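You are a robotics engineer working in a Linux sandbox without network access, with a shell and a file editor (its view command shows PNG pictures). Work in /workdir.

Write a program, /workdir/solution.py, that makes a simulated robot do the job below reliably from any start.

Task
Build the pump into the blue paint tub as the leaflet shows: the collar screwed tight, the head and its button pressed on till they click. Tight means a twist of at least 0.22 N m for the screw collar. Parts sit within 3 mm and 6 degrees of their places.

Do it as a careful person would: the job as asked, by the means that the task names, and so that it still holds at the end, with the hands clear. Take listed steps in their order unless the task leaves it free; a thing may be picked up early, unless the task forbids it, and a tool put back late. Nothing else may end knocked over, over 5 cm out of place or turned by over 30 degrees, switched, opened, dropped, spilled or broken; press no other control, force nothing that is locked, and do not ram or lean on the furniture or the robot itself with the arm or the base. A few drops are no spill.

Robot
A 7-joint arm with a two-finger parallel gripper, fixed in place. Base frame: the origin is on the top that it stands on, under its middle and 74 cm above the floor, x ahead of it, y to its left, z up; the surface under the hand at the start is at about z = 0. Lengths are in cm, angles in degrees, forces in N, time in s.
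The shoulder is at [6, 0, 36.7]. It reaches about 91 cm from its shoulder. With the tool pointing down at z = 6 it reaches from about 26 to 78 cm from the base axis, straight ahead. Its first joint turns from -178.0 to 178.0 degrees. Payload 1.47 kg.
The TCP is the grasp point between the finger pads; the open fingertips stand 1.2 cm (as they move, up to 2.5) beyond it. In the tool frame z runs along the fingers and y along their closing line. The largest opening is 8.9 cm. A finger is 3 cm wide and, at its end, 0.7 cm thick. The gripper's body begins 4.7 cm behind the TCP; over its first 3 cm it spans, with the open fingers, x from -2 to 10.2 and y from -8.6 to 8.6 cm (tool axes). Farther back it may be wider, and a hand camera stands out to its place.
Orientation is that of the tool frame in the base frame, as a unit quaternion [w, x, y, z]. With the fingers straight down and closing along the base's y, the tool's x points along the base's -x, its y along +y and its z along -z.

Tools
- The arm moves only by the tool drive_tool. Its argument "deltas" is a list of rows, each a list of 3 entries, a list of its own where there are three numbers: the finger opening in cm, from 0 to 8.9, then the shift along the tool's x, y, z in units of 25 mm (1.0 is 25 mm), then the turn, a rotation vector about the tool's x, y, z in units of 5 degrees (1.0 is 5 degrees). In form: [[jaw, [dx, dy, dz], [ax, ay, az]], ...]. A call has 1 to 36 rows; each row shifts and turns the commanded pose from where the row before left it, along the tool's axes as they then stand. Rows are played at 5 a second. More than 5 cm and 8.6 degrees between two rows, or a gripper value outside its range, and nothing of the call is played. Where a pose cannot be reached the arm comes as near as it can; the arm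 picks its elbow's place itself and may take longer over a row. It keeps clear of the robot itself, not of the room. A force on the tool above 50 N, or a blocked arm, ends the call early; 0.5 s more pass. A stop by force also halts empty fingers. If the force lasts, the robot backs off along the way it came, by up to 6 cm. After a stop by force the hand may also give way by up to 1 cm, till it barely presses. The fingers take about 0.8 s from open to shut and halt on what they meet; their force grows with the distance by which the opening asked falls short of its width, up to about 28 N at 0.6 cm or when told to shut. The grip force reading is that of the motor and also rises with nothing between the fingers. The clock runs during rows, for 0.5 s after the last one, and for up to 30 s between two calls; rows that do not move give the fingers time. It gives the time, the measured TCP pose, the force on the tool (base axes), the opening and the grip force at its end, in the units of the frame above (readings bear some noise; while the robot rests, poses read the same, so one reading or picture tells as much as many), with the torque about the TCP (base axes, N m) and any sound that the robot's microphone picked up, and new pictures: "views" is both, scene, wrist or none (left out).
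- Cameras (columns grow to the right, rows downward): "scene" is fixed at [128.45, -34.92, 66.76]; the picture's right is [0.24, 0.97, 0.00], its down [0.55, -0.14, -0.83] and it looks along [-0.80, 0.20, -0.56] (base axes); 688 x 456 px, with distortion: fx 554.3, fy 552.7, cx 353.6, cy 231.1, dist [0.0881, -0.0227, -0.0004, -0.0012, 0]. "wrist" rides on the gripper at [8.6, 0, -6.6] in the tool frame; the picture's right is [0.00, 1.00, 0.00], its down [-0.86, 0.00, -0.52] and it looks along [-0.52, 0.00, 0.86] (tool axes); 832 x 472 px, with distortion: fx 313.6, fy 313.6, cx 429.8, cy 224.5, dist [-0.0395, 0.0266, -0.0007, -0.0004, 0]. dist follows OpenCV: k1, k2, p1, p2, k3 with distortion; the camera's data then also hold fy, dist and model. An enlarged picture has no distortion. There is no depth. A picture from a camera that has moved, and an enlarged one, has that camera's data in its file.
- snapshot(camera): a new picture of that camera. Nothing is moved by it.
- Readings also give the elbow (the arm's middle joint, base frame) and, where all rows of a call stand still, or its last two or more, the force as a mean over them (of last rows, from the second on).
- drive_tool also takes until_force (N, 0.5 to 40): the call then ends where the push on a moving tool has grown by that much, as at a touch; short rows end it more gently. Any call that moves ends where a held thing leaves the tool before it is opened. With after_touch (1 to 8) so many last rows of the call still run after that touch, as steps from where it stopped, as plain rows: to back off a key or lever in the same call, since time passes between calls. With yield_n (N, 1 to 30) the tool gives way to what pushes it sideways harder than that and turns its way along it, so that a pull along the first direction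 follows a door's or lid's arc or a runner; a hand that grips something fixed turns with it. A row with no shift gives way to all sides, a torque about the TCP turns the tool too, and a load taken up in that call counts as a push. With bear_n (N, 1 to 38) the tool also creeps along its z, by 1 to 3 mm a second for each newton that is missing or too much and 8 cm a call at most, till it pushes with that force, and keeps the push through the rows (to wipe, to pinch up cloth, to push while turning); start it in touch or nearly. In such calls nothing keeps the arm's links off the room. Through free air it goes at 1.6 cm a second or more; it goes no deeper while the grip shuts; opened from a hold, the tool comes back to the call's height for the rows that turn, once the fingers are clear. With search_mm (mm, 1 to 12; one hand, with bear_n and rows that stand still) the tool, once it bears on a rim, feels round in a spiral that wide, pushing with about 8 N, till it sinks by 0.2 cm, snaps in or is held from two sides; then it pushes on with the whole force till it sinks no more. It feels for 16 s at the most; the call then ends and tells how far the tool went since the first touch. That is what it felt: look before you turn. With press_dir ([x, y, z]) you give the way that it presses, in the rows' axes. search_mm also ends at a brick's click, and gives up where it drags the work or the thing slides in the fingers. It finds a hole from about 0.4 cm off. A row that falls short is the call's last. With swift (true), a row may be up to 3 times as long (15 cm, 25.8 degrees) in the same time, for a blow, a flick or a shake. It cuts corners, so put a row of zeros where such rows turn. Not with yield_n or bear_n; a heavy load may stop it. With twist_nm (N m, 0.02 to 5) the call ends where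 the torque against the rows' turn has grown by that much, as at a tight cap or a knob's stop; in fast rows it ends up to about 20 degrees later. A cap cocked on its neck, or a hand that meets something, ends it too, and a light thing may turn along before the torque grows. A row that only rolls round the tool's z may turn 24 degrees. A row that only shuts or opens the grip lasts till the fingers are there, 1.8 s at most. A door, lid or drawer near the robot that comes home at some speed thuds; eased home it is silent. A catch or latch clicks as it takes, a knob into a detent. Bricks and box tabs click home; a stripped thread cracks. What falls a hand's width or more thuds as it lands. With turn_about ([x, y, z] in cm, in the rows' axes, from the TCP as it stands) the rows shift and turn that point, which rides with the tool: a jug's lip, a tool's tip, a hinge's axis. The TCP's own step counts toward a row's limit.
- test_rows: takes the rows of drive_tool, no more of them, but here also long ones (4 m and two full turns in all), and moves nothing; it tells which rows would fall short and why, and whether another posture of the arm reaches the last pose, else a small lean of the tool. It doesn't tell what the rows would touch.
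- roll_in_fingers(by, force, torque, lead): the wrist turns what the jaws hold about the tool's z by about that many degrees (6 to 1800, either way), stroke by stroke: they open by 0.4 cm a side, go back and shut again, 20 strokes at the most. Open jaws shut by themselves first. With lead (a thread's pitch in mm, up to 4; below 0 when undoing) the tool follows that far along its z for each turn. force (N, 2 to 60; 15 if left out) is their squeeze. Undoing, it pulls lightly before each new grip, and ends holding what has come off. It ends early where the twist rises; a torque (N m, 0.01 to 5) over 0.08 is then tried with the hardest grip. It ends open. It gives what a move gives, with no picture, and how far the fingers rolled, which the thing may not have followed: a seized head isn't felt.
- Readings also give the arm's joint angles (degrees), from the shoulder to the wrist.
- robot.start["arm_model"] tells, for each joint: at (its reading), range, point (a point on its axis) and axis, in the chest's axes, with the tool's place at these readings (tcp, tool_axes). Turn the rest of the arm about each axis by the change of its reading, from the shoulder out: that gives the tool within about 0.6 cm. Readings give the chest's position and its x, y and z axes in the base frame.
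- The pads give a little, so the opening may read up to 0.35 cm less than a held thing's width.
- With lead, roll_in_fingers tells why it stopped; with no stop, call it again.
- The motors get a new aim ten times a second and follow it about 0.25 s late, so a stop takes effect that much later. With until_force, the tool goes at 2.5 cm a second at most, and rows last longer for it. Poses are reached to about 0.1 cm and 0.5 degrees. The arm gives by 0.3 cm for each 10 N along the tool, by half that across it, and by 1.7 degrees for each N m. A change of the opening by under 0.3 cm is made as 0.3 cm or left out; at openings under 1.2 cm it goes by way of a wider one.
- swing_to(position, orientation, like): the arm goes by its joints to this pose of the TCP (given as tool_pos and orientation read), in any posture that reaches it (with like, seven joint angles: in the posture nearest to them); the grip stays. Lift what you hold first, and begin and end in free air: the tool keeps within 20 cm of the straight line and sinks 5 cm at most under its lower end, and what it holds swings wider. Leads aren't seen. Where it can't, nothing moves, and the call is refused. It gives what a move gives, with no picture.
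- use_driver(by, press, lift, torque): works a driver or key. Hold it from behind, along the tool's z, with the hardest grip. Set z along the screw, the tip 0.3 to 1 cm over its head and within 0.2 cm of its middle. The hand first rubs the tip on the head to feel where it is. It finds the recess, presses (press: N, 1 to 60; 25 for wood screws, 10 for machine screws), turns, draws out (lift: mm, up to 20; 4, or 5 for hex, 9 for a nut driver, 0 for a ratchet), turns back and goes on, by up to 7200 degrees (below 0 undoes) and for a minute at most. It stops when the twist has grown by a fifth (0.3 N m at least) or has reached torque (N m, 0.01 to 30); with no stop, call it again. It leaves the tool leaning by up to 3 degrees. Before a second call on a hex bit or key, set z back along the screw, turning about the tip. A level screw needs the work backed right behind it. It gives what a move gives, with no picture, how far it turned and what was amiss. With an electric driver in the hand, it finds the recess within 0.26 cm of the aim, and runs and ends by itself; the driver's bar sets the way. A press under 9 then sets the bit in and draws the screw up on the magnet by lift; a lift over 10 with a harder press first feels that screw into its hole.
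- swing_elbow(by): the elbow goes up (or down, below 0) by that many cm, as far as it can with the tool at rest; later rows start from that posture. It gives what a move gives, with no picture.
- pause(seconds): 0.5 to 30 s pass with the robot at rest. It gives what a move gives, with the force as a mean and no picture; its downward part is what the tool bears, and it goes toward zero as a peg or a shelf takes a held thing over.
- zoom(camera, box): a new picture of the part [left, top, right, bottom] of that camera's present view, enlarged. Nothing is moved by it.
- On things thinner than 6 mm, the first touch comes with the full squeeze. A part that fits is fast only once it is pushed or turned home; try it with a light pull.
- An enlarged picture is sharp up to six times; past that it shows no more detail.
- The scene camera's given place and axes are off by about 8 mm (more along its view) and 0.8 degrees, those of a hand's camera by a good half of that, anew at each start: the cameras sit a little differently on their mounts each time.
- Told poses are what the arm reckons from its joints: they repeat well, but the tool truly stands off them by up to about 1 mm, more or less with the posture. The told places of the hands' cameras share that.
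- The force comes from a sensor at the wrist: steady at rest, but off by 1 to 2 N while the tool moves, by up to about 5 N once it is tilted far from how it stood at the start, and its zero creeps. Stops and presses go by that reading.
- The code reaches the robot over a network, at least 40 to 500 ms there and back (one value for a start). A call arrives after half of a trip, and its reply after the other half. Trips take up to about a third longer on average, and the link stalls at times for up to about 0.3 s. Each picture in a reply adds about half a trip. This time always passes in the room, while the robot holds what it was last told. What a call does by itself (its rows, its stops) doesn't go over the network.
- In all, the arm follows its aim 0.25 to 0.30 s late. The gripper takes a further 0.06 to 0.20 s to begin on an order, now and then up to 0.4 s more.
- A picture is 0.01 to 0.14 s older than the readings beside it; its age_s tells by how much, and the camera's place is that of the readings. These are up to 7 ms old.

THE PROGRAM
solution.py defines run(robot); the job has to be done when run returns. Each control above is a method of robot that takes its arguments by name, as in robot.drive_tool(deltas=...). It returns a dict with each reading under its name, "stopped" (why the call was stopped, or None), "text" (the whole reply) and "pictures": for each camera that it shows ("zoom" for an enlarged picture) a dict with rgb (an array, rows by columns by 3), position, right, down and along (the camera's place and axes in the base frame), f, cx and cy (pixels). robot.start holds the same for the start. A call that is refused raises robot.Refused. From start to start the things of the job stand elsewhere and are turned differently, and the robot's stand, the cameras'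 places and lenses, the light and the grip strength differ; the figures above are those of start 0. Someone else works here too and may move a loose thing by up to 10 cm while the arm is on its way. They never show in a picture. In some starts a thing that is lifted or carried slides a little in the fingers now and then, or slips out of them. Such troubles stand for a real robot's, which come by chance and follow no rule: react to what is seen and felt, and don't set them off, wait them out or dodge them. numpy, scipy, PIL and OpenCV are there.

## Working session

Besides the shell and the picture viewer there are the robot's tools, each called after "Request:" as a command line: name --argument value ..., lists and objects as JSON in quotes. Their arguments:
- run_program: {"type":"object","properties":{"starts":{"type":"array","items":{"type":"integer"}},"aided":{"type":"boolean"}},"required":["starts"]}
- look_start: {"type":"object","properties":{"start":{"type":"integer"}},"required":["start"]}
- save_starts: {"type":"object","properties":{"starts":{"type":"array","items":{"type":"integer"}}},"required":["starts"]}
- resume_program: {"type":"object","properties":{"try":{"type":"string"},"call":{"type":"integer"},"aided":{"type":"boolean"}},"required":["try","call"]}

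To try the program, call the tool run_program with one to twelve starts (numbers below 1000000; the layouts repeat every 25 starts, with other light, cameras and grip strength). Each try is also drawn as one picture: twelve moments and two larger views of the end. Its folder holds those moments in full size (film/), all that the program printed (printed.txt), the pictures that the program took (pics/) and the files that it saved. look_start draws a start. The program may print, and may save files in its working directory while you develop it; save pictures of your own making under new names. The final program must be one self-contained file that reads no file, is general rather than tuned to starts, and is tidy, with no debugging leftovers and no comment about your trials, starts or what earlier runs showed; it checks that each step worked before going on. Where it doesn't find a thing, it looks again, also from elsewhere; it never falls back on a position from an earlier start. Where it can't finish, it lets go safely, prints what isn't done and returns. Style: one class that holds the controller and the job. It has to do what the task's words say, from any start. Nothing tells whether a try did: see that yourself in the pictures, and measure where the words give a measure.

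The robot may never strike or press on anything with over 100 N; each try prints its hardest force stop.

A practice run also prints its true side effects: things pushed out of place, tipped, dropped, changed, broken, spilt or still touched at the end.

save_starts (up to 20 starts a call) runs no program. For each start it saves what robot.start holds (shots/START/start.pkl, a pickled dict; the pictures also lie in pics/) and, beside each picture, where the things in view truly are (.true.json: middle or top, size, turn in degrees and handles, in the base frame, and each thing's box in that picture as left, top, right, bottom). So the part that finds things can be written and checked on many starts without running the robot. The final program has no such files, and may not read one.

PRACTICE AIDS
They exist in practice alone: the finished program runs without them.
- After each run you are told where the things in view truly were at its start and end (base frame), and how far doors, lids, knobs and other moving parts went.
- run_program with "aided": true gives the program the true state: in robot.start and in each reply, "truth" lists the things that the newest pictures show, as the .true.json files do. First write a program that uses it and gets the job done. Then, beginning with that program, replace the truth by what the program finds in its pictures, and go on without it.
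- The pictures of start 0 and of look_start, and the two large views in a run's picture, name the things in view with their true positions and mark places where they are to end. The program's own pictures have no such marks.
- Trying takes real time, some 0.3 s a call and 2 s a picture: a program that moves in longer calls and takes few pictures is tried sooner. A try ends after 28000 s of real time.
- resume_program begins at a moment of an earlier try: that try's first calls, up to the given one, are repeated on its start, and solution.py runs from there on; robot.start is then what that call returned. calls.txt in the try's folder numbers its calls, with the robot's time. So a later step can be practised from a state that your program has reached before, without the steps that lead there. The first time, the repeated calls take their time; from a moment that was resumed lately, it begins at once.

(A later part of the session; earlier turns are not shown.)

```bash
cd /workdir; cat dev/p0_head.py dev/p1_geo.py dev/p2_shapes.py dev/p3_class.py dev/p4_arm.py
```

```text
"""Builds the paint pump into the blue tub, in the order of the leaflet.

Lengths are in cm, angles in degrees and forces in N. A pose is a 4 x 4 matrix in the base frame.
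A part's own frame has its origin under its middle and its z along its axis, upward as it is built in.
"""
import contextlib
import functools
import itertools

import cv2
import numpy as np
from scipy.spatial.transform import Rotation

UP = np.array([0.0, 0.0, 1.0])


def unit(v):
    return v / np.maximum(np.linalg.norm(v, axis=-1, keepdims=True), 1e-12)


def pose(shift=(0, 0, 0), turn=(0, 0, 0)):
    """The pose (or poses) that turns by a rotation vector (degrees) and then shifts."""
    shift, turn = np.broadcast_arrays(np.asarray(shift, float), np.asarray(turn, float))
    matrix = np.tile(np.eye(4), shift.shape[:-1] + (1, 1))
    matrix[..., :3, :3] = Rotation.from_rotvec(np.radians(turn).reshape(-1, 3)).as_matrix().reshape(*turn.shape, 3)
    matrix[..., :3, 3] = shift
    return matrix


def spin(angle):
    return pose(turn=np.multiply.outer(angle, UP))


def raised(frame, height):
    return pose(np.multiply.outer(height, UP)) @ frame


def moved(frame, points):
    """Points of a frame (or of many frames) in the outer frame."""
    return points @ np.swapaxes(frame[..., :3, :3], -1, -2) + frame[..., None, :3, 3]


def turn_between(first, second):
    """The rotation vector (degrees, outer axes) that takes the first frame's axes to the second's."""
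    change = second[..., :3, :3] @ np.swapaxes(first[..., :3, :3], -1, -2)
    return np.degrees(Rotation.from_matrix(change).as_rotvec())


def heading(vector):
    return np.degrees(np.arctan2(vector[..., 1], vector[..., 0]))


def lean_of(frame):
    """The angle between a frame's z and the vertical."""
    return np.degrees(np.arccos(np.clip(frame[..., 2, 2], -1, 1)))


def wrapped(angle):
    return (angle + 180) % 360 - 180


def level(angle):
    return np.stack([np.cos(np.radians(angle)), np.sin(np.radians(angle)), 0.0 * angle], -1)


def grid(*values):
    """All combinations of some values, as one flat array for each."""
    return [each.ravel() for each in np.meshgrid(*values)]


def hand_frame(yaw, tilt, place=(0, 0, 0)):
    """The tool pointing down with its camera toward yaw; a tilt above 0 lifts the camera's side."""
    return pose(place) @ spin(yaw) @ pose(turn=np.multiply.outer(tilt, [0, -1, 0])) @ pose(turn=(180, 0, 0))


def fingertip(opening):
    """How far the fingertips stand beyond the TCP."""
    return np.sqrt(30.25 - (opening / 2 - 0.9) ** 2) - 2.99


def lathe(profile, frame=None, smooth=()):
    """A solid of revolution from its (radius, height) outline; smooth lists corners that show no edge."""
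    profile = np.array(profile, float)
    size = np.round((profile.max(0) + [1, 2]) / GRAIN).astype(int)
    inside = np.zeros(size[::-1], np.uint8)
    cv2.fillPoly(inside, [np.round((profile + [0, 1]) / GRAIN * 16).astype(np.int32)], 1, shift=4)
    depth = cv2.distanceTransform(1 - inside, cv2.DIST_L2, 5) - cv2.distanceTransform(inside, cv2.DIST_L2, 5)
    return dict(profile=profile, smooth=smooth, depth=depth * GRAIN, frame=pose() if frame is None else frame)


def rod(radius, length, frame):
    return lathe([(0, 0), (radius, 0), (radius, length), (0, length)], frame)


def prism(section, half):
    """A convex (y, z) outline, counterclockwise, drawn out from x = -half to half."""
    section = np.array(section, float)
    side = unit(np.roll(section, -1, 0) - section)
    return dict(section=section, half=half, normals=side[:, ::-1] * [1, -1], frame=pose())


def slab(half, y_from, y_to, z_from, z_to):
    return prism([(y_from, z_from), (y_to, z_from), (y_to, z_to), (y_from, z_to)], half)


def tube(outer, inner, length, y):
    return lathe([(0, 0), (outer, 0), (outer, length), (inner, length), (inner, 0.1), (0, 0.1)], pose((0, y, PLATE)))


GRAIN = 0.025
PLATE = 0.8
ON_PEG = 3.95
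SHAPES = {
    "tub": [lathe([(0, 0), (7, 0), (7, 11.2), (6.4, 12.3), (2.15, 13.2), (2.15, 15), (1.65, 15), (1.65, 2), (0, 2)],
                  smooth=(1, 4, 7))],
    "barrel": [lathe([(0, 0), (0.48, 0), (0.6, 0.25), (0.6, 4.45), (1.1, 4.95), (1.1, 6.05), (1.45, 6.65),
                      (1.45, 13.48), (2.1, 13.48), (2.1, 13.9), (1.3, 13.9), (1.14, 13.7), (1.14, 7), (0, 7)],
                     smooth=(2, 12))],
    "ball": [lathe([(0.65 * np.sin(a), 0.65 - 0.65 * np.cos(a)) for a in np.linspace(0, np.pi, 13)])],
    "spring": [lathe([(0.82, 0), (1.02, 0), (1.02, 3.92), (0.82, 3.92), (0.82, 0)], smooth=(0, 4))],
    "piston": [lathe([(0, 0), (0.95, 0), (1.1, 0.15), (1.1, 1.45), (0.6, 1.45), (0.6, 8.35), (0.45, 8.53), (0, 8.53)],
                     smooth=(1, 4, 5))],
    "bush": [lathe([(0.65, 0), (0.97, 0), (1.14, 0.25), (1.14, 1.2), (1.85, 1.2), (1.85, 2), (0.65, 2), (0.65, 0)],
                   smooth=(2, 7))],
    "collar": [lathe([(2.25, 0), (2.7, 0), (2.7, 3), (0.74, 3), (0.74, 2.7), (2.25, 2.7), (2.25, 0)],
                     smooth=(4, 5, 6))],
    "sleeve": [lathe([(0.67, 0), (1.2, 0), (1.2, 2.6), (0.67, 2.6), (0.67, 0)], smooth=(4,))],
    "head": [lathe([(0, 1.4), (0.65, 1.4), (0.65, 0), (1.2, 0), (1.2, 1.8), (1.9, 1.8), (1.9, 3.6), (1.02, 3.6),
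                    (1.02, 2.9), (0, 2.9)], smooth=(1, 8)),
             rod(0.5, 5.47, pose((1.5, 0, 2.47), (0, 94.1, 0))), rod(0.5, 1.5, pose((6.96, 0, 2.08), (0, 145, 0)))],
    "button": [lathe([(0, 0), (0.85, 0), (0.98, 0.2), (0.98, 0.7), (1.5, 0.7), (1.5, 1.41), (1.2, 1.7), (0, 1.7)])],
    "well rack": [slab(3.5, -11.5, 11.5, 0, PLATE), tube(1.15, 0.7, 4.0, 8), tube(1.7, 1.25, 1.2, 0),
                  tube(0.9, 0.4, 0.7, -8)],
    "peg rack": [slab(3.5, -11.5, 11.5, 0, PLATE), rod(0.55, 4.5, pose((0, 8, PLATE))),
                 rod(0.55, 1.2, pose((0, 0, PLATE))), rod(0.75, 1.2, pose((0, -8, PLATE)))],
    "leaflet": [prism([(-9.65, 0.3), (-9.15, 0), (5.9, 26.2), (5.4, 26.5)], 21), slab(21, -9, 9.65, 0, 0.3)],
    "wall": [slab(150, 9.65, 60, -1, 150)],
    "stand": [slab(14.5, -15, 21.5, 7, 10), rod(12, 7, pose()), rod(3.5, 90, pose((-10, 16.6, 10)))],
    "column": [rod(7.5, 33, pose((6, 0, 10)))],
}
RACKS = ("well rack", "peg rack")
STEPS = ("barrel", "ball", "spring", "piston", "bush", "collar", "sleeve", "head", "button")
# For each part: its width where it is gripped, the heights between which it has that width, the heights between
# which the fingers have to stay, and the height above which they have to stay for it to go into its place.
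GRIPS = {
    "barrel": (2.9, (6.65, 13.48), (-99, 13.3), 8.0),
    "ball": (1.3, (0.55, 0.75), (-99, 99), 0.0),
    "spring": (2.04, (0, 3.92), (-99, 99), 1.6),
    "piston": (1.2, (1.45, 8.35), (1.6, 99), 4.0),
    "bush": (3.7, (1.2, 2.0), (-99, 99), 0.8),
    "collar": (5.4, (0, 3.0), (-99, 99), 0.8),
    "sleeve": (2.4, (0, 2.6), (-99, 99), 0.5),
    "head": (3.8, (1.8, 3.6), (-99, 99), 1.0),
    "button": (3.0, (0.7, 1.41), (-99, 99), 0.78),
}
# For each part: the height at which it comes to rest when put in, that of the rim under the fingers, and that of
# the top of what is built by then.
LEVELS = {
    "barrel": (1.52, 15.0, 15.0), "ball": (6.65, 15.45, 15.45), "spring": (8.55, 15.45, 15.45),
    "piston": (12.5, 15.45, 15.45), "bush": (14.22, 15.45, 21.05), "collar": (14.6, 13.3, 21.05),
    "sleeve": (16.6, 16.6, 21.05), "head": (20.1, 19.2, 21.05), "button": (22.6, 23.2, 23.25),
}
FASTENED = {"collar": 13.6, "head": 19.6, "button": 22.5}
# For the parts that end deep in the barrel: the radii and the height at which they show from above.
IN_BORE = {"ball": ((0.3, 0.4, 0.5), 7.3), "spring": ((0.95, 1.0, 1.05), 8.55)}
MOUTH = 15.45
PITCH = 0.4
ATTEMPTS = 7
LABEL_HALF = 84
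TIGHT = 0.3
HARDEST = 45
SPREAD = 1.6
RISE = 6.0
HOVER = 2.0
CRAMPED = (7.5, (0, -12, 12, -22, 22))
TILTS = np.arange(-40, 66, 5)
STILL = np.zeros((2, 3))
SLIGHT = (0.2, 0.2, 0.02, 0.3, 0.3, 1)
DRAWN_IN = (-28, 0, 116, 0, 92)
# Colours as ranges of red and of blue against green, and of lightness: logarithms, with the table's wood as zero.
COLOURS = {
    "wood": ((-0.09, 0.1), (-0.17, 0.14), (-1, 1)),
    "white": ((-0.34, -0.08), (0.2, 0.58), (-0.15, 3)),
    "paper": ((-0.4, -0.05), (0.2, 0.7), (-0.6, 3)),
    "grey": ((-0.34, -0.1), (0.25, 0.62), (-0.7, 0.15)),
    "black": ((-0.4, 0.15), (-0.2, 0.65), (-6, -0.47)),
    "steel": ((-0.32, -0.04), (0.12, 0.55), (-6, 3)),
    "blue": ((-3, -0.1), (0.65, 4), (-6, 3)),
    "red": ((0.4, 4), (-2, 2), (-6, 3)),
    "yellow": ((-0.15, 0.25), (-5, -0.3), (-1, 3)),
    "green": ((-1.5, -0.42), (0.05, 0.6), (-2, 3)),
}
# For each thing: its colour, its thickness, and the angles of its axis from the vertical at which it can rest.
LOOKS = {
    "tub": ("blue", 12, (0,)), "well rack": ("green", 7, (0,)), "head": ("white", 3.8, (0, 90, 180, 270)),
    "peg rack": ("green", 7, (0,)), "barrel": ("white", 2.9, (84.6,)), "collar": ("black", 5, (0, 90, 180)),
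    "bush": ("grey", 3.5, (0, 53, 90, 180)), "piston": ("yellow", 1.6, (0, 94)), "sleeve": ("red", 2.4, (0, 90)),
    "button": ("blue", 2.8, (0, 52, 90, 180)), "spring": ("steel", 2.2, (0, 90)), "ball": ("steel", 1.3, (0,)),
}


class Setback(Exception):
    """A step went wrong in a way that a new look and a new attempt may mend."""


class PumpBuilder:
    """Finds the parts, moves the arm and builds the pump."""

    def __init__(self, robot):
        self.robot = robot
        self.model = {key: np.array(value, float) for key, value in robot.start["arm_model"].items()}
        self.chest = pose(robot.start["chest position"])
        self.mounts = {"wrist": pose(), "scene": pose()}  # how each camera sits off its told pose
        self.things = {"stand": pose(), "column": pose()}  # the map: each known thing's pose
        self.lost = {}  # where a part that is not on the map was last
        self.sights = []  # pictures of the part that is to be picked
        self.table = np.zeros((0, 3))  # places on the table that are well inside its edges
        self.label = 0.0  # the heading of the middle of the tub's label
        self.built = ["tub"]
        self.held, self.hold, self.width = None, pose(), 0.0  # the part in the fingers, its pose there, their gap
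        self.tried = []  # the tool poses in which the present part has been approached
        self.near_seat = self.clicked = False
        self.zero = np.zeros(3)
        self.note(robot.start)
        self.opening = min(self.reading["gripper_width"], 8.9)
        self.cameras = {camera: self.view_of(camera, picture) for camera, picture in robot.start["pictures"].items()}
        self.cameras["wrist"]["told"] = np.linalg.inv(self.tool) @ self.cameras["wrist"]["told"]

    # The arm's geometry

    def chain(self, angles):
        """For sets of joint angles: the tool's pose, and a point on each joint's axis and that axis."""
        frame = np.tile(self.chest, (len(angles), 1, 1))
        points, axes = [], []
        for point, axis, change in zip(self.model["point"], unit(self.model["axis"]), (angles - self.model["at"]).T):
            points.append(frame[:, :3, :3] @ point + frame[:, :3, 3])
            axes.append(frame[:, :3, :3] @ axis)
            frame = frame @ pose(point, np.outer(change, axis)) @ pose(-point)
        tool = pose(self.model["tcp"])
        tool[:3, :3] = Rotation.from_matrix(self.model["tool_axes"].T).as_matrix()
        return frame @ tool, np.stack(points, 1), np.stack(axes, 1)

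    def postures(self, frames, seed=None):
        """Joint angles for tool poses, with the elbow up, and for each a cost that is infinite if out of reach."""
        low, high = (self.model["range"] + [8, -8]).T
        low[3] = 34
        if seed is None:
            swivel = heading(frames[:, :3, 3] - 25 * frames[:, :3, 2] - self.model["point"][0])
            roll = wrapped(swivel - heading(frames[:, :3, 1]) - 90)
            seed = np.c_[swivel, np.tile([20, 0, 100, 0, 60], (len(frames), 1)), roll]
        angles = np.broadcast_to(seed, (len(frames), 7)).astype(float)
        for _ in range(16):
            tool, points, axes = self.chain(angles)
            miss = np.c_[frames[:, :3, 3] - tool[:, :3, 3], 0.4 * turn_between(tool, frames)]
            effect = np.concatenate([np.radians(np.cross(axes, tool[:, None, :3, 3] - points)), 0.4 * axes], 2)
            back = np.clip(angles, low, high) - angles
            stiffness = np.where(back != 0, 1.0, 2e-4)
            stiffness[:, 2], back[:, 2] = 2e-4, -angles[:, 2]
            system = effect @ np.swapaxes(effect, 1, 2) + stiffness[:, None] * np.eye(7)
            step = np.linalg.solve(system, effect @ miss[..., None] + (stiffness * back)[..., None])[..., 0]
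            angles = angles + step / np.maximum(1, abs(step).max(1, keepdims=True) / 25)
        reached = (np.linalg.norm(miss, axis=1) < 0.3) & np.all((angles > low - 3) & (angles < high + 3), 1)
        reached &= abs(angles[:, 2]) < 55
        strain = (np.maximum(0, 1 - np.minimum(angles - low, high - angles) / 25) ** 2).sum(1)
        strain += (angles[:, 2] / 40) ** 2 + 0.3 * (angles[:, 4] / 90) ** 2 + 0.2 * (angles[:, 6] / 180) ** 2
        return angles, np.where(reached, strain, np.inf)

    @staticmethod
    def hand_spheres(opening):
        """Spheres (x, y, z, radius in the tool frame) that fill the fingers, the gripper and its camera."""
        tip, half = fingertip(opening), opening / 2
        pivot, root = np.array([3.5, -9.1]), np.array([half + 2.6, tip - 6.1])
        knuckle = pivot + 0.6 * (root - pivot) + 1.2 * unit(root - pivot)[::-1] * [1, -1]
        side = [(x, half + 0.35, tip - 0.35, 0.35) for x in (-1.15, -0.4, 0.4, 1.15)]
        side += [(x, half + 0.65, tip - back, 0.65) for x in (-0.85, 0, 0.85) for back in (1.2, 2.2, 3.2)]
        side += [(0, half + 1.3, tip - 4.7, 1.3), (0, *(root + [0.2, -0.6]), 1.5), (0, *knuckle, 1.7),
                 (0, 3, -7.8, 2.9), (0, 1.7, -11.5, 4.1), (-4.2, 1, -10.6, 2.6), (0, 4.5, -17, 3.3)]
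        body = [(0, 0, -7.4, 2.7), (9.4, 0, -7.8, 2.9), (6, 0, -11, 2.4), (0, 0, -17, 5.2), (0, 0, -24, 6)]
        return np.vstack([side, np.array(side) * [1, -1, 1, 1], body])

    def shape_of(self, name):
        return self.placed(SHAPES[name], self.things[name])

    def room(self, centres, radii, skip=()):
        """For each set of spheres, the least gap to the table and the things on it (8 cm at the most)."""
        gap = np.minimum(centres[..., 2] - radii, 8.0)
        gap[(gap > 0.1) & (gap < 1.5)] = 1.5
        for name, frame in self.things.items():
            if name not in skip and name != self.held:
                centre, size = self.middle(SHAPES[name])
                local = (centres - frame[:3, 3]) @ frame[:3, :3]
                near = np.linalg.norm(local - centre, axis=-1) - size - radii < gap
                reach = np.broadcast_to(radii, gap.shape)[near] + (0.4 if name in ("leaflet", "wall", "stand") else 0)
                gap[near] = np.minimum(gap[near], self.distance(SHAPES[name], local[near]) - reach)
        return gap.min(-1)

    def hand_room(self, frames, opening, skip=()):
        spheres = self.hand_spheres(opening)
        return self.room(moved(frames, spheres[:, :3]), spheres[:, 3], skip)

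    def arm_room(self, angles):
        """The gap between the arm's links in these postures and all else."""
        _, shoulder, _, elbow, forearm, _, wrist = np.moveaxis(self.chain(angles)[1], 1, 0)
        centres = [shoulder + k * (elbow - shoulder) for k in (0.6, 0.8)]
        centres += [elbow + k * (forearm - elbow) for k in (0, 0.2, 0.4, 0.6, 0.8, 1)] + [wrist]
        return self.room(np.stack(centres, 1), 7.0, skip=["column"])

    def part_room(self, name, frames, skip=()):
        """The gap between a part at these poses and all else."""
        rings = [self.skin(piece, 8) for piece in SHAPES[name]]
        points = np.vstack([np.vstack([ring, (ring[1:] + ring[:-1]) / 2]).reshape(-1, 3) for ring in rings])
        return self.room(moved(frames, points), 0.0, (name, *skip))

    def path_room(self, angles):
        """The gap that the arm, the hand and what it holds have in these postures."""
        frames = self.chain(angles)[0]
        gap = np.minimum(self.hand_room(frames, self.opening), self.arm_room(angles) + 1.5)
        return np.minimum(gap, self.part_room(self.held, frames @ self.hold)) if self.held else gap

    # Moving

    def note(self, reply):
        """Takes in the readings of a reply."""
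        self.reading = reply
        self.angles = np.array(reply["joint angles"], float)
        self.tool = pose(reply["tool_pos"])
        self.tool[:3, :3] = Rotation.from_quat(np.roll(reply["orientation"], -1)).as_matrix()
        self.clicked |= any(word in str(reply.get("heard")) for word in ("snap", "click"))
        if self.held:
            self.things[self.held] = self.tool @ self.hold
        return reply

    def drive(self, rows, **stops):
        """Plays rows of (shift, turn) in the tool's axes; tells whether something stopped them."""
        deltas = [[self.opening, (shift / 2.5).tolist(), (turn / 5).tolist()] for shift, turn in np.array(rows, float)]
        self.note(self.robot.drive_tool(deltas=deltas, **stops))
        self.check_hold()
        return bool(self.reading["stopped"])

    def check_hold(self):
        if self.held and abs(self.reading["gripper_width"] - self.width) > 0.4:
            raise Setback(f"the {self.held} slipped in the fingers or out of them")

    def glide(self, target, speed=10, **stops):
        """Moves the tool in a straight line at a speed (cm/s); tells whether something stopped it."""
        shift, turn = target[:3, 3] - self.tool[:3, 3], turn_between(self.tool, target)
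        count = int(np.ceil(max(np.linalg.norm(shift) / (speed / 5), np.linalg.norm(turn) / 7, 0.1)))
        axes = (pose(turn=np.outer(np.arange(count) / count, turn)) @ self.tool)[:, :3, :3]
        rows = np.array([shift, turn]) @ axes / count
        return any(self.drive(rows[first:first + 36], **stops) for first in range(0, count, 36))

    def settle(self, target):
        """Moves the tool to a pose and takes up what is left; tells whether something stopped it."""
        for _ in range(3):
            off = np.linalg.norm(target[:3, 3] - self.tool[:3, 3]), np.linalg.norm(turn_between(self.tool, target))
            if off[0] < 0.04 and off[1] < 0.3:
                break
            if self.glide(target):
                return True
        return False

    def set_fingers(self, opening):
        self.opening = float(np.clip(opening, 0, 8.9))
        self.drive([STILL, STILL])

    def ways_out(self, angles):
        """Ways from a posture into free air, as lists of postures: none, up, back, aside, and with the arm drawn in."""
        def lifted(start, by):
            return start + by * np.array([0, -1, 0, 0, 0, np.cos(np.radians(start[4])), 0])

        tool = self.chain(angles[None])[0][0]
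        shifts = np.vstack([10 * UP, -12 * tool[:3, 2], 5 * level(np.arange(0, 360, 45.0)) + 4 * UP])
        above, behind, *around = self.postures(pose(shifts) @ tool, angles)[0]
        halfway = (angles + around) / 2
        aside = around[np.argmax(self.path_room(np.array(around)) + 2 * self.path_room(halfway))]
        drawn_in = np.r_[angles[0], DRAWN_IN, angles[6]]
        ways = [[], [lifted(angles, 10)], [lifted(angles, 22)], [above], [behind], [aside], [lifted(angles, 38)],
                [above, lifted(above, 22)], [aside, lifted(aside, 22)], [behind, drawn_in], [above, drawn_in],
                [aside, drawn_in]]
        low, high = self.model["range"].T
        return [way for way in ways if all(np.all((stop > low + 1) & (stop < high - 1)) for stop in way)]

    def route(self, goal):
        """Postures on a clear way to a posture: straight by the joints, or with the arm raised in between."""
        ends = np.array([self.angles, goal])
        tips, room_at_ends = self.chain(ends)[0][:, :3, 3], self.path_room(ends)

        @functools.lru_cache(None)
        def leg(start, end):
            path = np.linspace(start, end, int(abs(np.subtract(end, start)).max() / 2.5) + 3)
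            return self.path_room(path), np.linalg.norm(self.chain(path)[0][:, None, :3, 3] - tips, axis=2)

        pairs = itertools.product(enumerate(self.ways_out(self.angles)), enumerate(self.ways_out(goal)))
        pairs = sorted(pairs, key=lambda pair: pair[0][0] + pair[1][0])
        routes = [away + back[::-1] + [goal] for (_, away), (_, back) in pairs]
        for margin, growth in ((2.5, 0.1), (1.2, 0.03), (0.5, 0.0)):
            for stops in routes:
                legs = (leg(tuple(start), tuple(end)) for start, end in zip([self.angles] + stops, stops))
                if all(np.all(room > np.minimum(margin, (room_at_ends - 0.2 + growth * apart).min(1)))
                       for room, apart in legs):
                    return stops
        return None

    def swing_once(self, frame, angles):
        """One swing by the joints to a pose and its posture; tells whether the robot took it."""
        turn = np.roll(Rotation.from_matrix(frame[:3, :3]).as_quat(), 1).tolist()
        try:
            self.note(self.robot.swing_to(position=frame[:3, 3].tolist(), orientation=turn, like=angles.tolist()))
        except self.robot.Refused:
            return False
        if self.reading["stopped"]:
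            raise Setback(f"the arm was stopped on its way ({self.reading['stopped']})")
        self.check_hold()
        return True

    def swing(self, stops, target):
        """Swings the arm through free air by these postures to a pose; tells whether it got there.

        A swing that is long, or that the robot refuses, is split in two.
        """
        path = list(stops)
        for _ in range(60):
            length = abs(path[0] - self.angles)
            frame = target if len(path) == 1 else self.chain(path[0][None])[0][0]
            if length[:6].max() < 75 and self.swing_once(frame, path[0]):
                path.pop(0)
            elif length.max() > 50:
                path.insert(0, (path[0] + self.angles) / 2)
            else:
                break
            if not path:
                self.note(self.robot.pause(seconds=0.5))
                return True
        return False

    def travel_to_best(self, frames, angles, cost):
        """Takes the tool to the cheapest of some poses that it has a clear way to."""
        for index in np.argsort(cost)[:min(8, np.isfinite(cost).sum())]:
            stops = self.route(angles[index])
            if stops and self.swing(stops, frames[index]):
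                return
        raise Setback("no clear way for the arm")

    def travel(self, target, angles):
        self.travel_to_best([target], [angles], np.zeros(1))
```

```bash
cd /workdir; cat dev/p5_see.py dev/p5_spot.py
```

```text
    # Shapes

    @staticmethod
    def distance(shape, points):
        """The distance of points (in the shape's frame) from the shape; below 0 inside it."""
        least = np.inf
        for piece in shape:
            local = (points - piece["frame"][:3, 3]) @ piece["frame"][:3, :3]
            if "profile" in piece:
                cell = np.stack([local[..., 2] + 1, np.hypot(local[..., 0], local[..., 1])], -1) / GRAIN
                nearest = np.clip(cell + 0.5, 0, np.array(piece["depth"].shape) - 1).astype(int)
                beyond = np.maximum(np.linalg.norm(cell - nearest, axis=-1) - 1, 0)
                gap = piece["depth"][nearest[..., 0], nearest[..., 1]] + 0.9 * GRAIN * beyond
            else:
                across = (local[..., 1:] @ piece["normals"].T - (piece["section"] * piece["normals"]).sum(1)).max(-1)
                along = abs(local[..., 0]) - piece["half"]
                gap = np.where((across > 0) & (along > 0), np.hypot(across, along), np.maximum(across, along))
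            least = np.minimum(least, gap)
        return least

    @staticmethod
    def placed(shape, frame):
        return [dict(piece, frame=frame @ piece["frame"]) for piece in shape]

    @staticmethod
    def skin(piece, count=24):
        """Rings of points round a piece, one ring for each corner of its outline (prisms: one ring in all)."""
        if "profile" in piece:
            angle = np.linspace(0, 2 * np.pi, count, endpoint=False)
            radius, height = piece["profile"].T[:, :, None]
            rings = np.stack([radius * np.cos(angle), radius * np.sin(angle), height + 0 * angle], -1)
        else:
            rings = np.array([[(x, y, z) for y, z in piece["section"]] for x in (-piece["half"], piece["half"])])
        return moved(piece["frame"], rings)

    def middle(self, shape):
        """The centre and the radius of a ball round the shape."""
        points = np.vstack([self.skin(piece, 8).reshape(-1, 3) for piece in shape])
        centre = (points.min(0) + points.max(0)) / 2
        return centre, np.linalg.norm(points - centre, axis=1).max()

    def centre_of(self, name, frame=None):
        return moved(self.things[name] if frame is None else frame, self.middle(SHAPES[name])[0])[0]

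    def top_of(self, name):
        return self.skin(SHAPES[name][0])[..., 2].max()

    def outline(self, shape, eye, screens=()):
        """Points on the edges of a placed shape that an eye sees past the screens, and the edges' directions."""
        points, ways = [], []

        def line(frame, start, end, gap):
            count = int(np.clip(np.linalg.norm(end - start) / gap, 2, 40))
            points.append(moved(frame, start + np.outer((np.arange(count) + 0.5) / count, end - start)))
            ways.append(np.tile(frame[:3, :3] @ unit(end - start), (count, 1)))

        def circle(frame, radius, height):
            angle = np.linspace(0, 2 * np.pi, int(np.clip(30 * radius, 24, 90)), endpoint=False)
            points.append(moved(frame, level_ring(angle) * radius + UP * height))
            ways.append(level_ring(angle + np.pi / 2) @ frame[:3, :3].T)

        def level_ring(angle):
            return np.stack([np.cos(angle), np.sin(angle), 0 * angle], -1)

        for piece in shape:
            frame = piece["frame"]
            if "section" in piece:
                left, right = self.skin(dict(piece, frame=pose()))
                for k in range(len(left)):
                    for start, end in ((left[k], right[k]), (left[k], left[k - 1]), (right[k], right[k - 1])):
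                        if np.linalg.norm(end - start) > 1:
                            line(frame, start, end, 0.6)
            elif piece["profile"] is SHAPES["ball"][0]["profile"]:
                centre = moved(frame, 0.65 * UP)[0]
                circle(self.pointing(centre, eye - centre), 0.65, 0.02)
            else:
                x, y, z = (eye - frame[:3, 3]) @ frame[:3, :3]
                profile = piece["profile"]
                for k, (radius, height) in enumerate(profile):
                    if radius > 0 and k not in piece["smooth"]:
                        circle(frame, radius, height)
                    out, rise = profile[min(k + 1, len(profile) - 1)] - profile[k]
                    grazing = (rise * radius + out * (z - height)) / (rise * np.hypot(x, y) + 1e-9)
                    if rise > 0.2 and abs(grazing) < 1:
                        for way in level_ring(np.arctan2(y, x) + np.array([1, -1]) * np.arccos(grazing)):
                            line(frame, way * radius + UP * height, way * (radius + out) + UP * (height + rise), 0.2)
        points, ways = np.vstack(points), np.vstack(ways)
        rays = unit(eye - points)[:, None]
        near = points[:, None] + rays * np.r_[0.08:1:0.08, 1:4:0.2, 4:16:0.6][:, None]
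        seen = self.distance(shape, near).min(1) > -0.03
        seen &= ~self.blocked(screens, points, eye)
        return points[seen], ways[seen]

    def blocked(self, screens, points, eyes):
        """Which of the lines of sight from points to eyes pass through one of the screens."""
        points, eyes = np.broadcast_arrays(points, eyes)
        length = 0.93 * np.linalg.norm(eyes - points, axis=1)
        ways, hidden = unit(eyes - points), np.zeros(len(points), bool)
        for piece in screens:
            frame = piece["frame"]
            if "profile" in piece:
                size = piece["profile"].max(0) * [1, 0.5]
                offset = moved(frame, size[1] * UP) - points
                near = np.linalg.norm(np.cross(offset, ways), axis=1) < np.hypot(*size)
                steps = (offset * ways).sum(1)[near, None] + np.linspace(-1, 1, 40) * np.hypot(*size)
                along = points[near, None] + ways[near, None] * steps.clip(0.08, length[near, None])[..., None]
                hidden[near] |= self.distance([piece], along).min(1) < -0.03
            else:
                normals = np.vstack([np.insert(piece["normals"], 0, 0, 1), [[1, 0, 0], [-1, 0, 0]]]) @ frame[:3, :3].T
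                limits = np.r_[(piece["section"] * piece["normals"]).sum(1), piece["half"], piece["half"]] - 0.03
                rates = ways @ normals.T + 1e-9
                cuts = (limits - (points - frame[:3, 3]) @ normals.T) / rates
                entry = np.where(rates < 0, cuts, 0.08).max(1)
                hidden |= entry < np.where(rates > 0, cuts, length[:, None]).min(1)
        return hidden

    @staticmethod
    def pointing(origin, axis):
        """A frame with its z along the axis and its x level."""
        axis = unit(axis)
        side = unit(np.cross(UP, axis)) if abs(axis[2]) < 0.99999 else np.array([1.0, 0, 0])
        frame = pose(origin)
        frame[:3, :3] = np.stack([side, np.cross(axis, side), axis], 1)
        return frame

    # Pictures

    def view_of(self, camera, picture):
        left, _, right = np.linalg.svd(np.array([picture["right"], picture["down"], picture["along"]]).T)
        told = pose(picture["position"])
        told[:3, :3] = left @ right
        smooth = cv2.GaussianBlur(np.asarray(picture["rgb"], np.float32), (0, 0), 0.9)
        return dict(camera=camera, told=told, f=picture["f"], centre=np.array([picture["cx"], picture["cy"]]),
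                    rgb=smooth, tone=np.sqrt(smooth + 8) * 24, hand=[])

    def lens(self, view):
        return view["told"] @ self.mounts[view["camera"]]

    def project(self, view, points):
        lens = self.lens(view)
        local = (points - lens[:3, 3]) @ lens[:3, :3]
        return local[..., :2] / np.maximum(local[..., 2:], 0.5) * view["f"] + view["centre"]

    def cast(self, view, pixels, height):
        """Where the rays through pixels meet the level plane at a height."""
        lens = self.lens(view)
        flat = (np.asarray(pixels, float) - view["centre"]) / view["f"]
        rays = flat @ lens[:3, :2].T + lens[:3, 2]
        return lens[:3, 3] + rays * (height - lens[2, 3]) / np.minimum(rays[..., 2:], -1e-3)

    def scale(self, view, point):
        """Pixels to the cm at a point."""
        lens = self.lens(view)
        return view["f"] / max((point - lens[:3, 3]) @ lens[:3, 2], 0.5)

    @staticmethod
    def sample(image, pixels):
        pixels = np.asarray(pixels, np.float32)
        return cv2.remap(image, pixels[..., 0], pixels[..., 1], cv2.INTER_LINEAR, borderMode=cv2.BORDER_REPLICATE)

    @staticmethod
    def within(view, pixels, border=3):
        return np.all((pixels > border) & (pixels < np.array(view["rgb"].shape[1::-1]) - 1 - border), -1)

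    def silhouette(self, view, shape, size=None, origin=(0, 0)):
        """The pixels that a placed shape covers."""
        mask = np.zeros(size or view["rgb"].shape[:2], np.uint8)
        lens = self.lens(view)
        for piece in shape:
            rings = self.skin(piece)
            for pair in zip(rings, rings[1:]):
                points = np.vstack(pair)
                depth = (points - lens[:3, 3]) @ lens[:3, 2] - 1
                ahead, behind = points[depth > 0], points[depth <= 0]
                if len(ahead) and len(behind):
                    share = depth[depth > 0, None] / (depth[depth > 0, None] - depth[depth <= 0])
                    cuts = ahead[:, None] + (behind - ahead[:, None]) * share[..., None]
                    ahead = np.vstack([ahead, cuts.reshape(-1, 3)])
                if len(ahead):
                    corners = np.round((self.project(view, ahead) - origin) * 8).astype(np.int32)
                    cv2.fillConvexPoly(mask, cv2.convexHull(corners), 1, shift=3)
        return mask > 0

    def edge_points(self, view, shape, screens):
        """The shape's edge points in a picture: in space, in pixels, and their normals in pixels."""
        points, ways = self.outline(shape, self.lens(view)[:3, 3], [*screens, *view["hand"]])
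        pixels = self.project(view, points)
        along = unit(self.project(view, points + 0.01 * ways) - pixels)
        keep = self.within(view, pixels)
        return points[keep], pixels[keep], along[keep, ::-1] * [1, -1]

    def nearest_edges(self, view, pixels, normals, reach):
        """How far along each normal the picture has an edge, and how plain that edge is (0 to 1)."""
        steps = np.arange(-reach - 1.5, reach + 1.51, 0.5)
        line = pixels[:, None] + normals[:, None] * steps[:, None]
        side = normals[:, None, ::-1] * [1.5, -1.5]
        tones = sum(self.sample(view["tone"], line + k * side) for k in (-1, 0, 1)) / 3
        slope, steps = np.linalg.norm(tones[:, 2:] - tones[:, :-2], axis=2), steps[2:-2]
        before, here, after = slope[:, :-2], slope[:, 1:-1], slope[:, 2:]
        merit = np.sqrt(here) * ((here >= before) & (here >= after)) * np.exp(-0.6 * (steps / reach) ** 2)
        best = np.arange(len(pixels)), merit.argmax(1)
        bend = np.minimum(before[best] - 2 * here[best] + after[best], -1e-6)
        offset = steps[best[1]] + np.clip(0.25 * (before[best] - after[best]) / bend, -0.5, 0.5)
        return offset, np.clip((here[best] - 2.5) / 5, 0, 1) * (merit[best] > 0)

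    def best_shift(self, view, pixels, normals, reach):
        """The shift (pixels) that lays the edge points best on the picture's edges."""
        step = max(1.0, reach / 14)
        tone = cv2.GaussianBlur(view["tone"], (0, 0), 0.6 * step)
        slopes = [cv2.Sobel(tone, cv2.CV_32F, *order) * step / 8 for order in ((1, 0), (0, 1))]
        span = np.arange(-np.ceil(reach / step), np.ceil(reach / step) + 1) * step
        shifts = np.array([s for s in itertools.product(span, span) if np.hypot(*s) <= reach + step])
        thin = slice(None, None, len(pixels) // 200 + 1)
        spots = pixels[thin, None] + shifts
        across = sum(self.sample(slope, spots) * normals[thin, k, None, None] for k, slope in enumerate(slopes))
        return shifts[np.tanh(np.linalg.norm(across, axis=2) / 14).mean(0).argmax()]

    def fit(self, shape, frame, views, play, slack=0.5, screens=(), axes=np.eye(3), mount_play=None):
        """Lays a shape on the edges in the views, from a guess at its pose.

        play tells how far the guess may be off in its three shifts and three turns (along axes), and slack how far
        off it may look in a picture. With mount_play the camera's mount is corrected too.
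        """
        own_centre = self.middle(shape)[0]
        weight = 1 / np.r_[play, np.zeros(6) if mount_play is None else mount_play].clip(1e-5) ** 2
        total = np.zeros(12)
        for reach in ([None] if slack else []) + [0.25, 0.15, 0.08, 0.05, 0.04]:
            centre = moved(frame, own_centre)[0]
            rows, misses, trusts = [], [], []
            for view in views:
                points, pixels, normals = self.edge_points(view, self.placed(shape, frame), screens)
                if len(points) < 8:
                    continue
                lens, scale = self.lens(view), self.scale(view, centre)
                if reach is None:
                    offset = normals @ self.best_shift(view, pixels, normals, slack * scale)
                    trust = np.ones(len(points))
                else:
                    offset, trust = self.nearest_edges(view, pixels, normals, max(2.0, reach * scale))
                local = (points - lens[:3, 3]) @ lens[:3, :3]
                pull = np.c_[normals, -(normals * local[:, :2]).sum(1) / local[:, 2]] * view["f"] / local[:, 2:] / scale
                push = pull @ lens[:3, :3].T
                rows.append(np.c_[push @ axes, np.radians(np.cross(points - centre, push)) @ axes,
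                                  -pull, -np.radians(np.cross(local, pull))])
                misses.append(offset / scale)
                trusts.append(trust)
            if not rows:
                break
            rows, misses, trusts = np.vstack(rows), np.concatenate(misses), np.concatenate(trusts)
            step = np.zeros(12)
            for round_ in range(5):
                width = (reach or 1) * (1 if round_ == 0 else 0.35)
                trust = trusts / (1 + ((misses - rows @ step) / width) ** 2) / (0.04 + (reach or 0.3) / 2) ** 2
                system = (rows.T * trust) @ rows + np.diag(weight)
                step = np.linalg.solve(system, rows.T @ (trust * misses) - weight * total)
            total += step
            frame = pose(centre + axes @ step[:3], axes @ step[3:6]) @ pose(-centre) @ frame
            if mount_play is not None:
                self.mounts[views[0]["camera"]] = self.mounts[views[0]["camera"]] @ pose(step[6:9], step[9:])
        return frame

    def support(self, shape, frame, views, screens=()):
        """The share of a shape's edges that the pictures show where it is thought to be."""
        hits = [np.zeros(4)]
        for view in views:
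            points, pixels, normals = self.edge_points(view, self.placed(shape, frame), screens)
            if len(points):
                scale = self.scale(view, points.mean(0))
                offset, trust = self.nearest_edges(view, pixels, normals, max(2.0, 0.06 * scale))
                hits.append(trust * (abs(offset) < max(1.0, 0.04 * scale)))
        return float(np.concatenate(hits).mean())

    # Finding things

    @staticmethod
    def tints(view):
        """Each pixel's colour and lightness against those of the table's wood."""
        if "tints" not in view:
            red, green, blue = np.moveaxis(np.log(view["rgb"] + 6), 2, 0)
            tints = np.stack([red - green - 0.21, blue - green + 0.45, green - np.median(green)], -1)
            for spread in (0.2, 0.1):
                wood = (abs(tints[..., 0]) < 0.6 * spread) & (abs(tints[..., 1]) < spread)
                tints -= np.median(tints[wood], 0) if wood.mean() > 0.03 else 0
            wood &= tints[..., 2] > -0.6
            small = cv2.resize(np.dstack([tints[..., 2] * wood, wood]).astype(np.float32), None, fx=1 / 8, fy=1 / 8,
                               interpolation=cv2.INTER_AREA)
            around = cv2.resize(cv2.GaussianBlur(small, (0, 0), 4), wood.shape[::-1])
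            tints[..., 2] -= around[..., 0] / (around[..., 1] + 0.02)
            view["tints"] = cv2.split(tints)
        return view["tints"]

    def likeness(self, view, colour):
        """How much each pixel is of a colour, from 0 to 1."""
        margins = [np.minimum(tint - low, high - tint) for tint, (low, high) in zip(self.tints(view), COLOURS[colour])]
        return np.clip(np.min(margins, 0) / 0.06 + 0.5, 0, 1)

    def ground(self, view):
        if "ground" not in view:
            view["ground"] = np.maximum(self.likeness(view, "wood"), self.likeness(view, "green"))
        return view["ground"]

    def lowest(self, name, frame):
        return min(moved(frame, self.skin(piece).reshape(-1, 3))[:, 2].min() for piece in SHAPES[name])

    def rests(self, name):
        """The poses in which a thing can rest at the origin, but for a turn about the vertical."""
        frames = [pose(turn=(lean, 0, 0)) for lean in LOOKS[name][2]]
        frames = [raised(frame, -self.lowest(name, frame)) for frame in frames]
        return frames + [pose(ON_PEG * UP, (0, 3, 0))] * (name == "head")

    def spot(self, name, view, known):
        """Likely poses of a thing in one picture, as (score, pose), from its colour and its outline."""
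        colour, thickness, _ = LOOKS[name]
        shape = SHAPES[name]
        centre, size = self.middle(shape)
        height, width = view["rgb"].shape[:2]
        scale = self.scale(view, self.cast(view, (width / 2, height / 2), centre[2]))
        shrink = min(1.0, max(9 / thickness, 18 / size) / scale)
        open_ = ~self.silhouette(view, known + view["hand"])
        like = self.likeness(view, colour)
        ground = self.ground(view) * (1 - like)
        layers = np.dstack([like, 1 - 0.5 * ground - 0.5 * (1 - like), like * 0 + 1]) * open_[..., None]
        layers = cv2.resize(layers, None, fx=shrink, fy=shrink, interpolation=cv2.INTER_AREA)
        small = dict(view, f=view["f"] * shrink, centre=(view["centre"] + 0.5) * shrink - 0.5)
        blur = 0.3 * thickness * scale * shrink
        blob = cv2.GaussianBlur(layers[..., 0], (0, 0), blur)
        blob *= cv2.GaussianBlur(layers[..., 2] - layers[..., 1], (0, 0), 3 * blur) + 0.1
        peaks = np.argwhere((blob == cv2.dilate(blob, np.ones((int(4 * blur) | 1,) * 2))) & (blob > 0.12))
        found = []
        for row, column in sorted(peaks, key=lambda peak: -blob[tuple(peak)])[:6]:
            for rest in self.rests(name):
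                def trial(yaw, rest=rest, pixel=(column, row)):
                    return *self.match(shape, spin(yaw) @ rest, small, layers, np.array(pixel)), yaw
                if len(shape) == 1 and abs(rest[2, 2]) > 0.999:
                    found.append(trial(0.0)[:2])
                    continue
                coarse = sorted(map(trial, np.arange(0, 360, 20.0)), key=lambda each: -each[0])
                for best in coarse[:2] if coarse[0][0] > 0.2 else []:
                    for step in (8, 4, 2):
                        pixel = np.round(self.project(small, moved(best[1], centre))[0]).astype(int)
                        trials = [trial(best[2] + k * step, rest, pixel) for k in (-1, 0, 1)]
                        best = max(trials, key=lambda each: each[0])
                    found.append(best[:2])
        return sorted((each for each in found if each[0] > 0.25), key=lambda each: -each[0])

    def match(self, shape, frame, view, layers, pixel):
        """Slides a shape's silhouette about a pixel to where its colour fills it and the table surrounds it."""
        centre, size = self.middle(shape)
        centre = moved(frame, centre)[0]
        there = self.cast(view, pixel, centre[2])
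        if np.hypot(*there[:2]) > 130:
            return 0.0, frame
        frame = pose(there - centre) @ frame
        half = int(1.25 * size * self.scale(view, there)) + 4
        play = half * 2 // 3
        mask = self.silhouette(view, self.placed(shape, frame), (2 * half + 1,) * 2, pixel - half).astype(np.float32)
        band = cv2.dilate(mask, np.ones((7, 7))) - cv2.dilate(mask, np.ones((3, 3)))
        shift = np.float32([[1, 0, half + play - pixel[0]], [0, 1, half + play - pixel[1]]])
        like, other, seen = cv2.split(cv2.warpAffine(layers, shift, (2 * (half + play) + 1,) * 2))

        def mean(layer, region, least):
            total, count = (cv2.matchTemplate(image, region, cv2.TM_CCORR) for image in (layer, seen))
            return total / np.maximum(count, least * region.sum() + 1e-6)

        score = mean(like, mask, 0.8) + mean(seen - other, band, 0.6) - 1
        best = np.array(np.unravel_index(score.argmax(), score.shape)[::-1])
        return float(score.max()), pose(self.cast(view, pixel + best - play, centre[2]) - there) @ frame

    def grounded(self, name, frame, view):
        """A guess at the table's height, slid along the line of sight onto a rack's plate if one is under it."""
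        centre = moved(frame, self.middle(SHAPES[name])[0])[0]
        way = self.lens(view)[:3, 3] - centre
        shift = way * PLATE / way[2]
        racks = [self.things[rack] for rack in RACKS if rack in self.things]
        if name in STEPS and self.lowest(name, frame) < 1 and any(
                np.all(abs((centre + shift - rack[:3, 3]) @ rack[:3, :2]) < [3.5, 11.5]) for rack in racks):
            return pose(shift) @ frame
        return frame

    @staticmethod
    def play_of(name, frame):
        """How far a resting thing's first guess may be off, in its three shifts and three turns."""
        if name not in STEPS:
            return [1, 1, 0.02, 0, 0, 0 if name == "tub" else 5]
        standing = lean_of(frame) % 179.9 < 0.2 and name != "head"
        if standing:
            return [1, 1, 0.2 if name == "ball" else 0.04, 0, 0, 0]
        return [1, 1, 0.05 if name == "spring" else 0.3, 3, 3, 8]

    def screens(self, *skip):
        return [piece for name in self.things if name not in (*skip, "wall", "column") for piece in self.shape_of(name)]

    def sees(self, view, point, border=3):
        lens = self.lens(view)
        return self.within(view, self.project(view, point), border) & ((point - lens[:3, 3]) @ lens[:3, 2] > 1)

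    def doubt(self, name, frame, views):
        """How far a part's surroundings speak against it: neither table nor rack, or for the ball, more steel."""
        radius = self.middle(SHAPES[name])[1] + 1
        ring = self.centre_of(name, frame) * [1, 1, 0] + radius * level(np.arange(0, 360, 10.0))
        screens, shares = self.screens(name, *RACKS) + self.placed(SHAPES[name], frame), [np.ones(4)]
        for view in views:
            open_ = self.sees(view, ring) & ~self.blocked(screens + view["hand"], ring, self.lens(view)[:3, 3])
            shares.append(self.sample(self.ground(view), self.project(view, ring[None]))[0, open_])
        halos = [self.halo(frame, view) for view in views if name == "ball" and self.sees(view, frame[:3, 3])]
        return max(0.0, 0.9 - np.concatenate(shares).mean()) * (name in STEPS) + 2 * min(halos, default=0.0)

    def halo(self, frame, view):
        """How much steel and how many gleams lie right round the ball's outline, as they do on the spring's coils."""
        centre, eye = self.centre_of("ball", frame), self.lens(view)[:3, 3]
        rings = np.multiply.outer([0.9, 1.0, 1.1, 1.2], level(np.arange(0, 360, 5.0)))
        rings = moved(self.pointing(centre, eye - centre), rings)
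        pixels, screens = self.project(view, rings), self.screens("ball", "spring", *RACKS) + view["hand"]
        open_ = cv2.distanceTransform(np.uint8(~self.silhouette(view, screens)), cv2.DIST_L2, 3)
        open_ = self.sample(open_, pixels) > 0.4 * self.scale(view, centre)
        tones = self.sample(view["tone"], pixels)
        gleams = np.linalg.norm(tones - np.roll(tones, 1, 1), axis=2) > 14
        steel = self.sample(self.likeness(view, "steel"), pixels)
        return (steel * open_).mean() + max(0.0, (gleams * open_).mean() - 0.15)

    def coloured(self, name, frame, views):
        """How much of a part's surface, as far as it would show, has the part's colour in the best of the views."""
        shape, shares = self.placed(SHAPES[name], frame), [0.0]
        rings = self.skin(shape[0])
        points = np.vstack([rings[:-1] + k * (rings[1:] - rings[:-1]) for k in (0.3, 0.5, 0.7)]).reshape(-1, 3)
        for view in views:
            screens = [*shape, *self.screens(name), *view["hand"]]
            shown = self.sees(view, points) & ~self.blocked(screens, points, self.lens(view)[:3, 3])
            like = self.sample(self.likeness(view, LOOKS[name][0]), self.project(view, points[None]))[0, shown]
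            shares.append(like.sum() / max(len(like), 20))
        return max(shares)

    def find(self, name, views, hints=()):
        """The likely poses of a thing in some pictures, as (score, pose), best first; hints are poses to try too."""
        known, screens = self.screens(name, *(RACKS if name in STEPS else ())), self.screens(name)
        guesses = [(score, self.grounded(name, frame, view))
                   for view in views for score, frame in self.spot(name, view, known)[:6]]
        found, tried = [], []
        for score, frame in sorted(guesses + [(0.5, hint) for hint in hints], key=lambda guess: -guess[0]):
            if len(tried) < 8 and all(abs(frame - other).max() > 0.3 for other in tried):
                tried.append(frame)
                showing = [view for view in views if self.sees(view, frame[:3, 3], -30)]
                frame = self.fit(SHAPES[name], frame, showing, self.play_of(name, frame), 0.6, screens)
                shown = self.support(SHAPES[name], frame, showing, screens)
                found.append((0.5 * score + shown - 1.2 * self.doubt(name, frame, showing), frame))
        return sorted(found, key=lambda each: -each[0])

    def pin_down(self, name, frame, view, others):
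        """Lays a resting part on a close view, with its depth from other views too; gives its pose and support."""
        shape, screens, play = SHAPES[name], self.screens(name), self.play_of(name, frame)
        best = None, -1.0
        for views in ([view], [view, *others], [view, *others]):
            frame = self.fit(shape, frame, views, play, 0.5, screens)
            frame = raised(frame, max(0.0, -0.1 - self.lowest(name, frame)))
            near = self.fit(shape, frame, [view], np.minimum(play, SLIGHT), 0.2, screens)
            shown = self.support(shape, near, [view], screens)
            if shown > best[1] - 0.08:
                best = near, shown
        if name == "spring" and best[1] < 0.72:  # its coils can be taken for its ends
            centre, shifts = self.centre_of(name, best[0]), np.linspace(-0.8, 0.8, 5)
            x, y, yaw = grid(shifts, shifts, [0, -7, 7] if play[5] else [0])
            for start in pose(centre + np.c_[x, y, 0 * x], np.outer(yaw, UP)) @ pose(-centre) @ best[0]:
                near = self.fit(shape, start, [view], np.minimum(play, [0.3, 0.3, 0.02, 1, 1, 4]), 0, screens)
                best = max(best, (near, self.support(shape, near, [view], screens)), key=lambda each: each[1])
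        return best

    def find_leaflet(self, views, guess, spans):
        """Lays the leaflet's border and its blue prints on the pictures, in ever finer steps; gives score and pose."""
        def face(across, up):
            return np.stack(np.broadcast_arrays(across, -9.65 + 0.498 * up, 0.3 + 0.867 * up), -1).reshape(-1, 3)

        def border(out):
            return np.vstack([face(np.linspace(-19, 19, 8), np.array([[-out], [30.2 + out]])),
                              face(np.array([[-21 - out], [21 + out]]), np.linspace(2, 28, 6))])

        frames, prints = guess[None], face(np.array([-15.1, 5.2, 13.4, 16.8]), np.array([23.5, 3.5, 4.8, 4.8]))
        for span, step, turn, notch in spans:
            shifts, turns = np.arange(-span, span + 0.01, step), np.arange(-turn, turn + 0.01, notch)
            x, y, yaw = grid(shifts, shifts, turns)
            frames = (frames[:, None] @ pose(np.c_[x, y, 0 * x], np.outer(yaw, UP))).reshape(-1, 4, 4)
            score = np.zeros(len(frames))
            for view in views:
                eye, blur = self.lens(view)[:3, 3], 0.3 * step * self.scale(view, guess[:3, 3] + 13 * UP)
                facing = ((eye - frames[:, :3, 3]) * (frames[:, :3, :3] @ [0, -0.867, 0.498])).sum(1) > 20
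                inset = max(0.3, 0.6 * step)
                for colour, points, weight in (("paper", border(-inset), 1), ("paper", border(inset), -1),
                                               ("blue", prints, 0.7 * (step > 0.9))):
                    layer = cv2.GaussianBlur(self.likeness(view, colour), (0, 0), np.clip(blur, 0.5, 12))
                    pixels = self.project(view, moved(frames, points))
                    columns, rows = np.moveaxis(np.clip(pixels, 0, np.array(layer.shape[::-1]) - 1).astype(int), -1, 0)
                    score += weight * facing * ((layer[rows, columns] - 0.5) * self.within(view, pixels)).mean(1)
            frames, best = frames[np.argsort(-score)[:6]], score.max()
        return best, frames[0]
```

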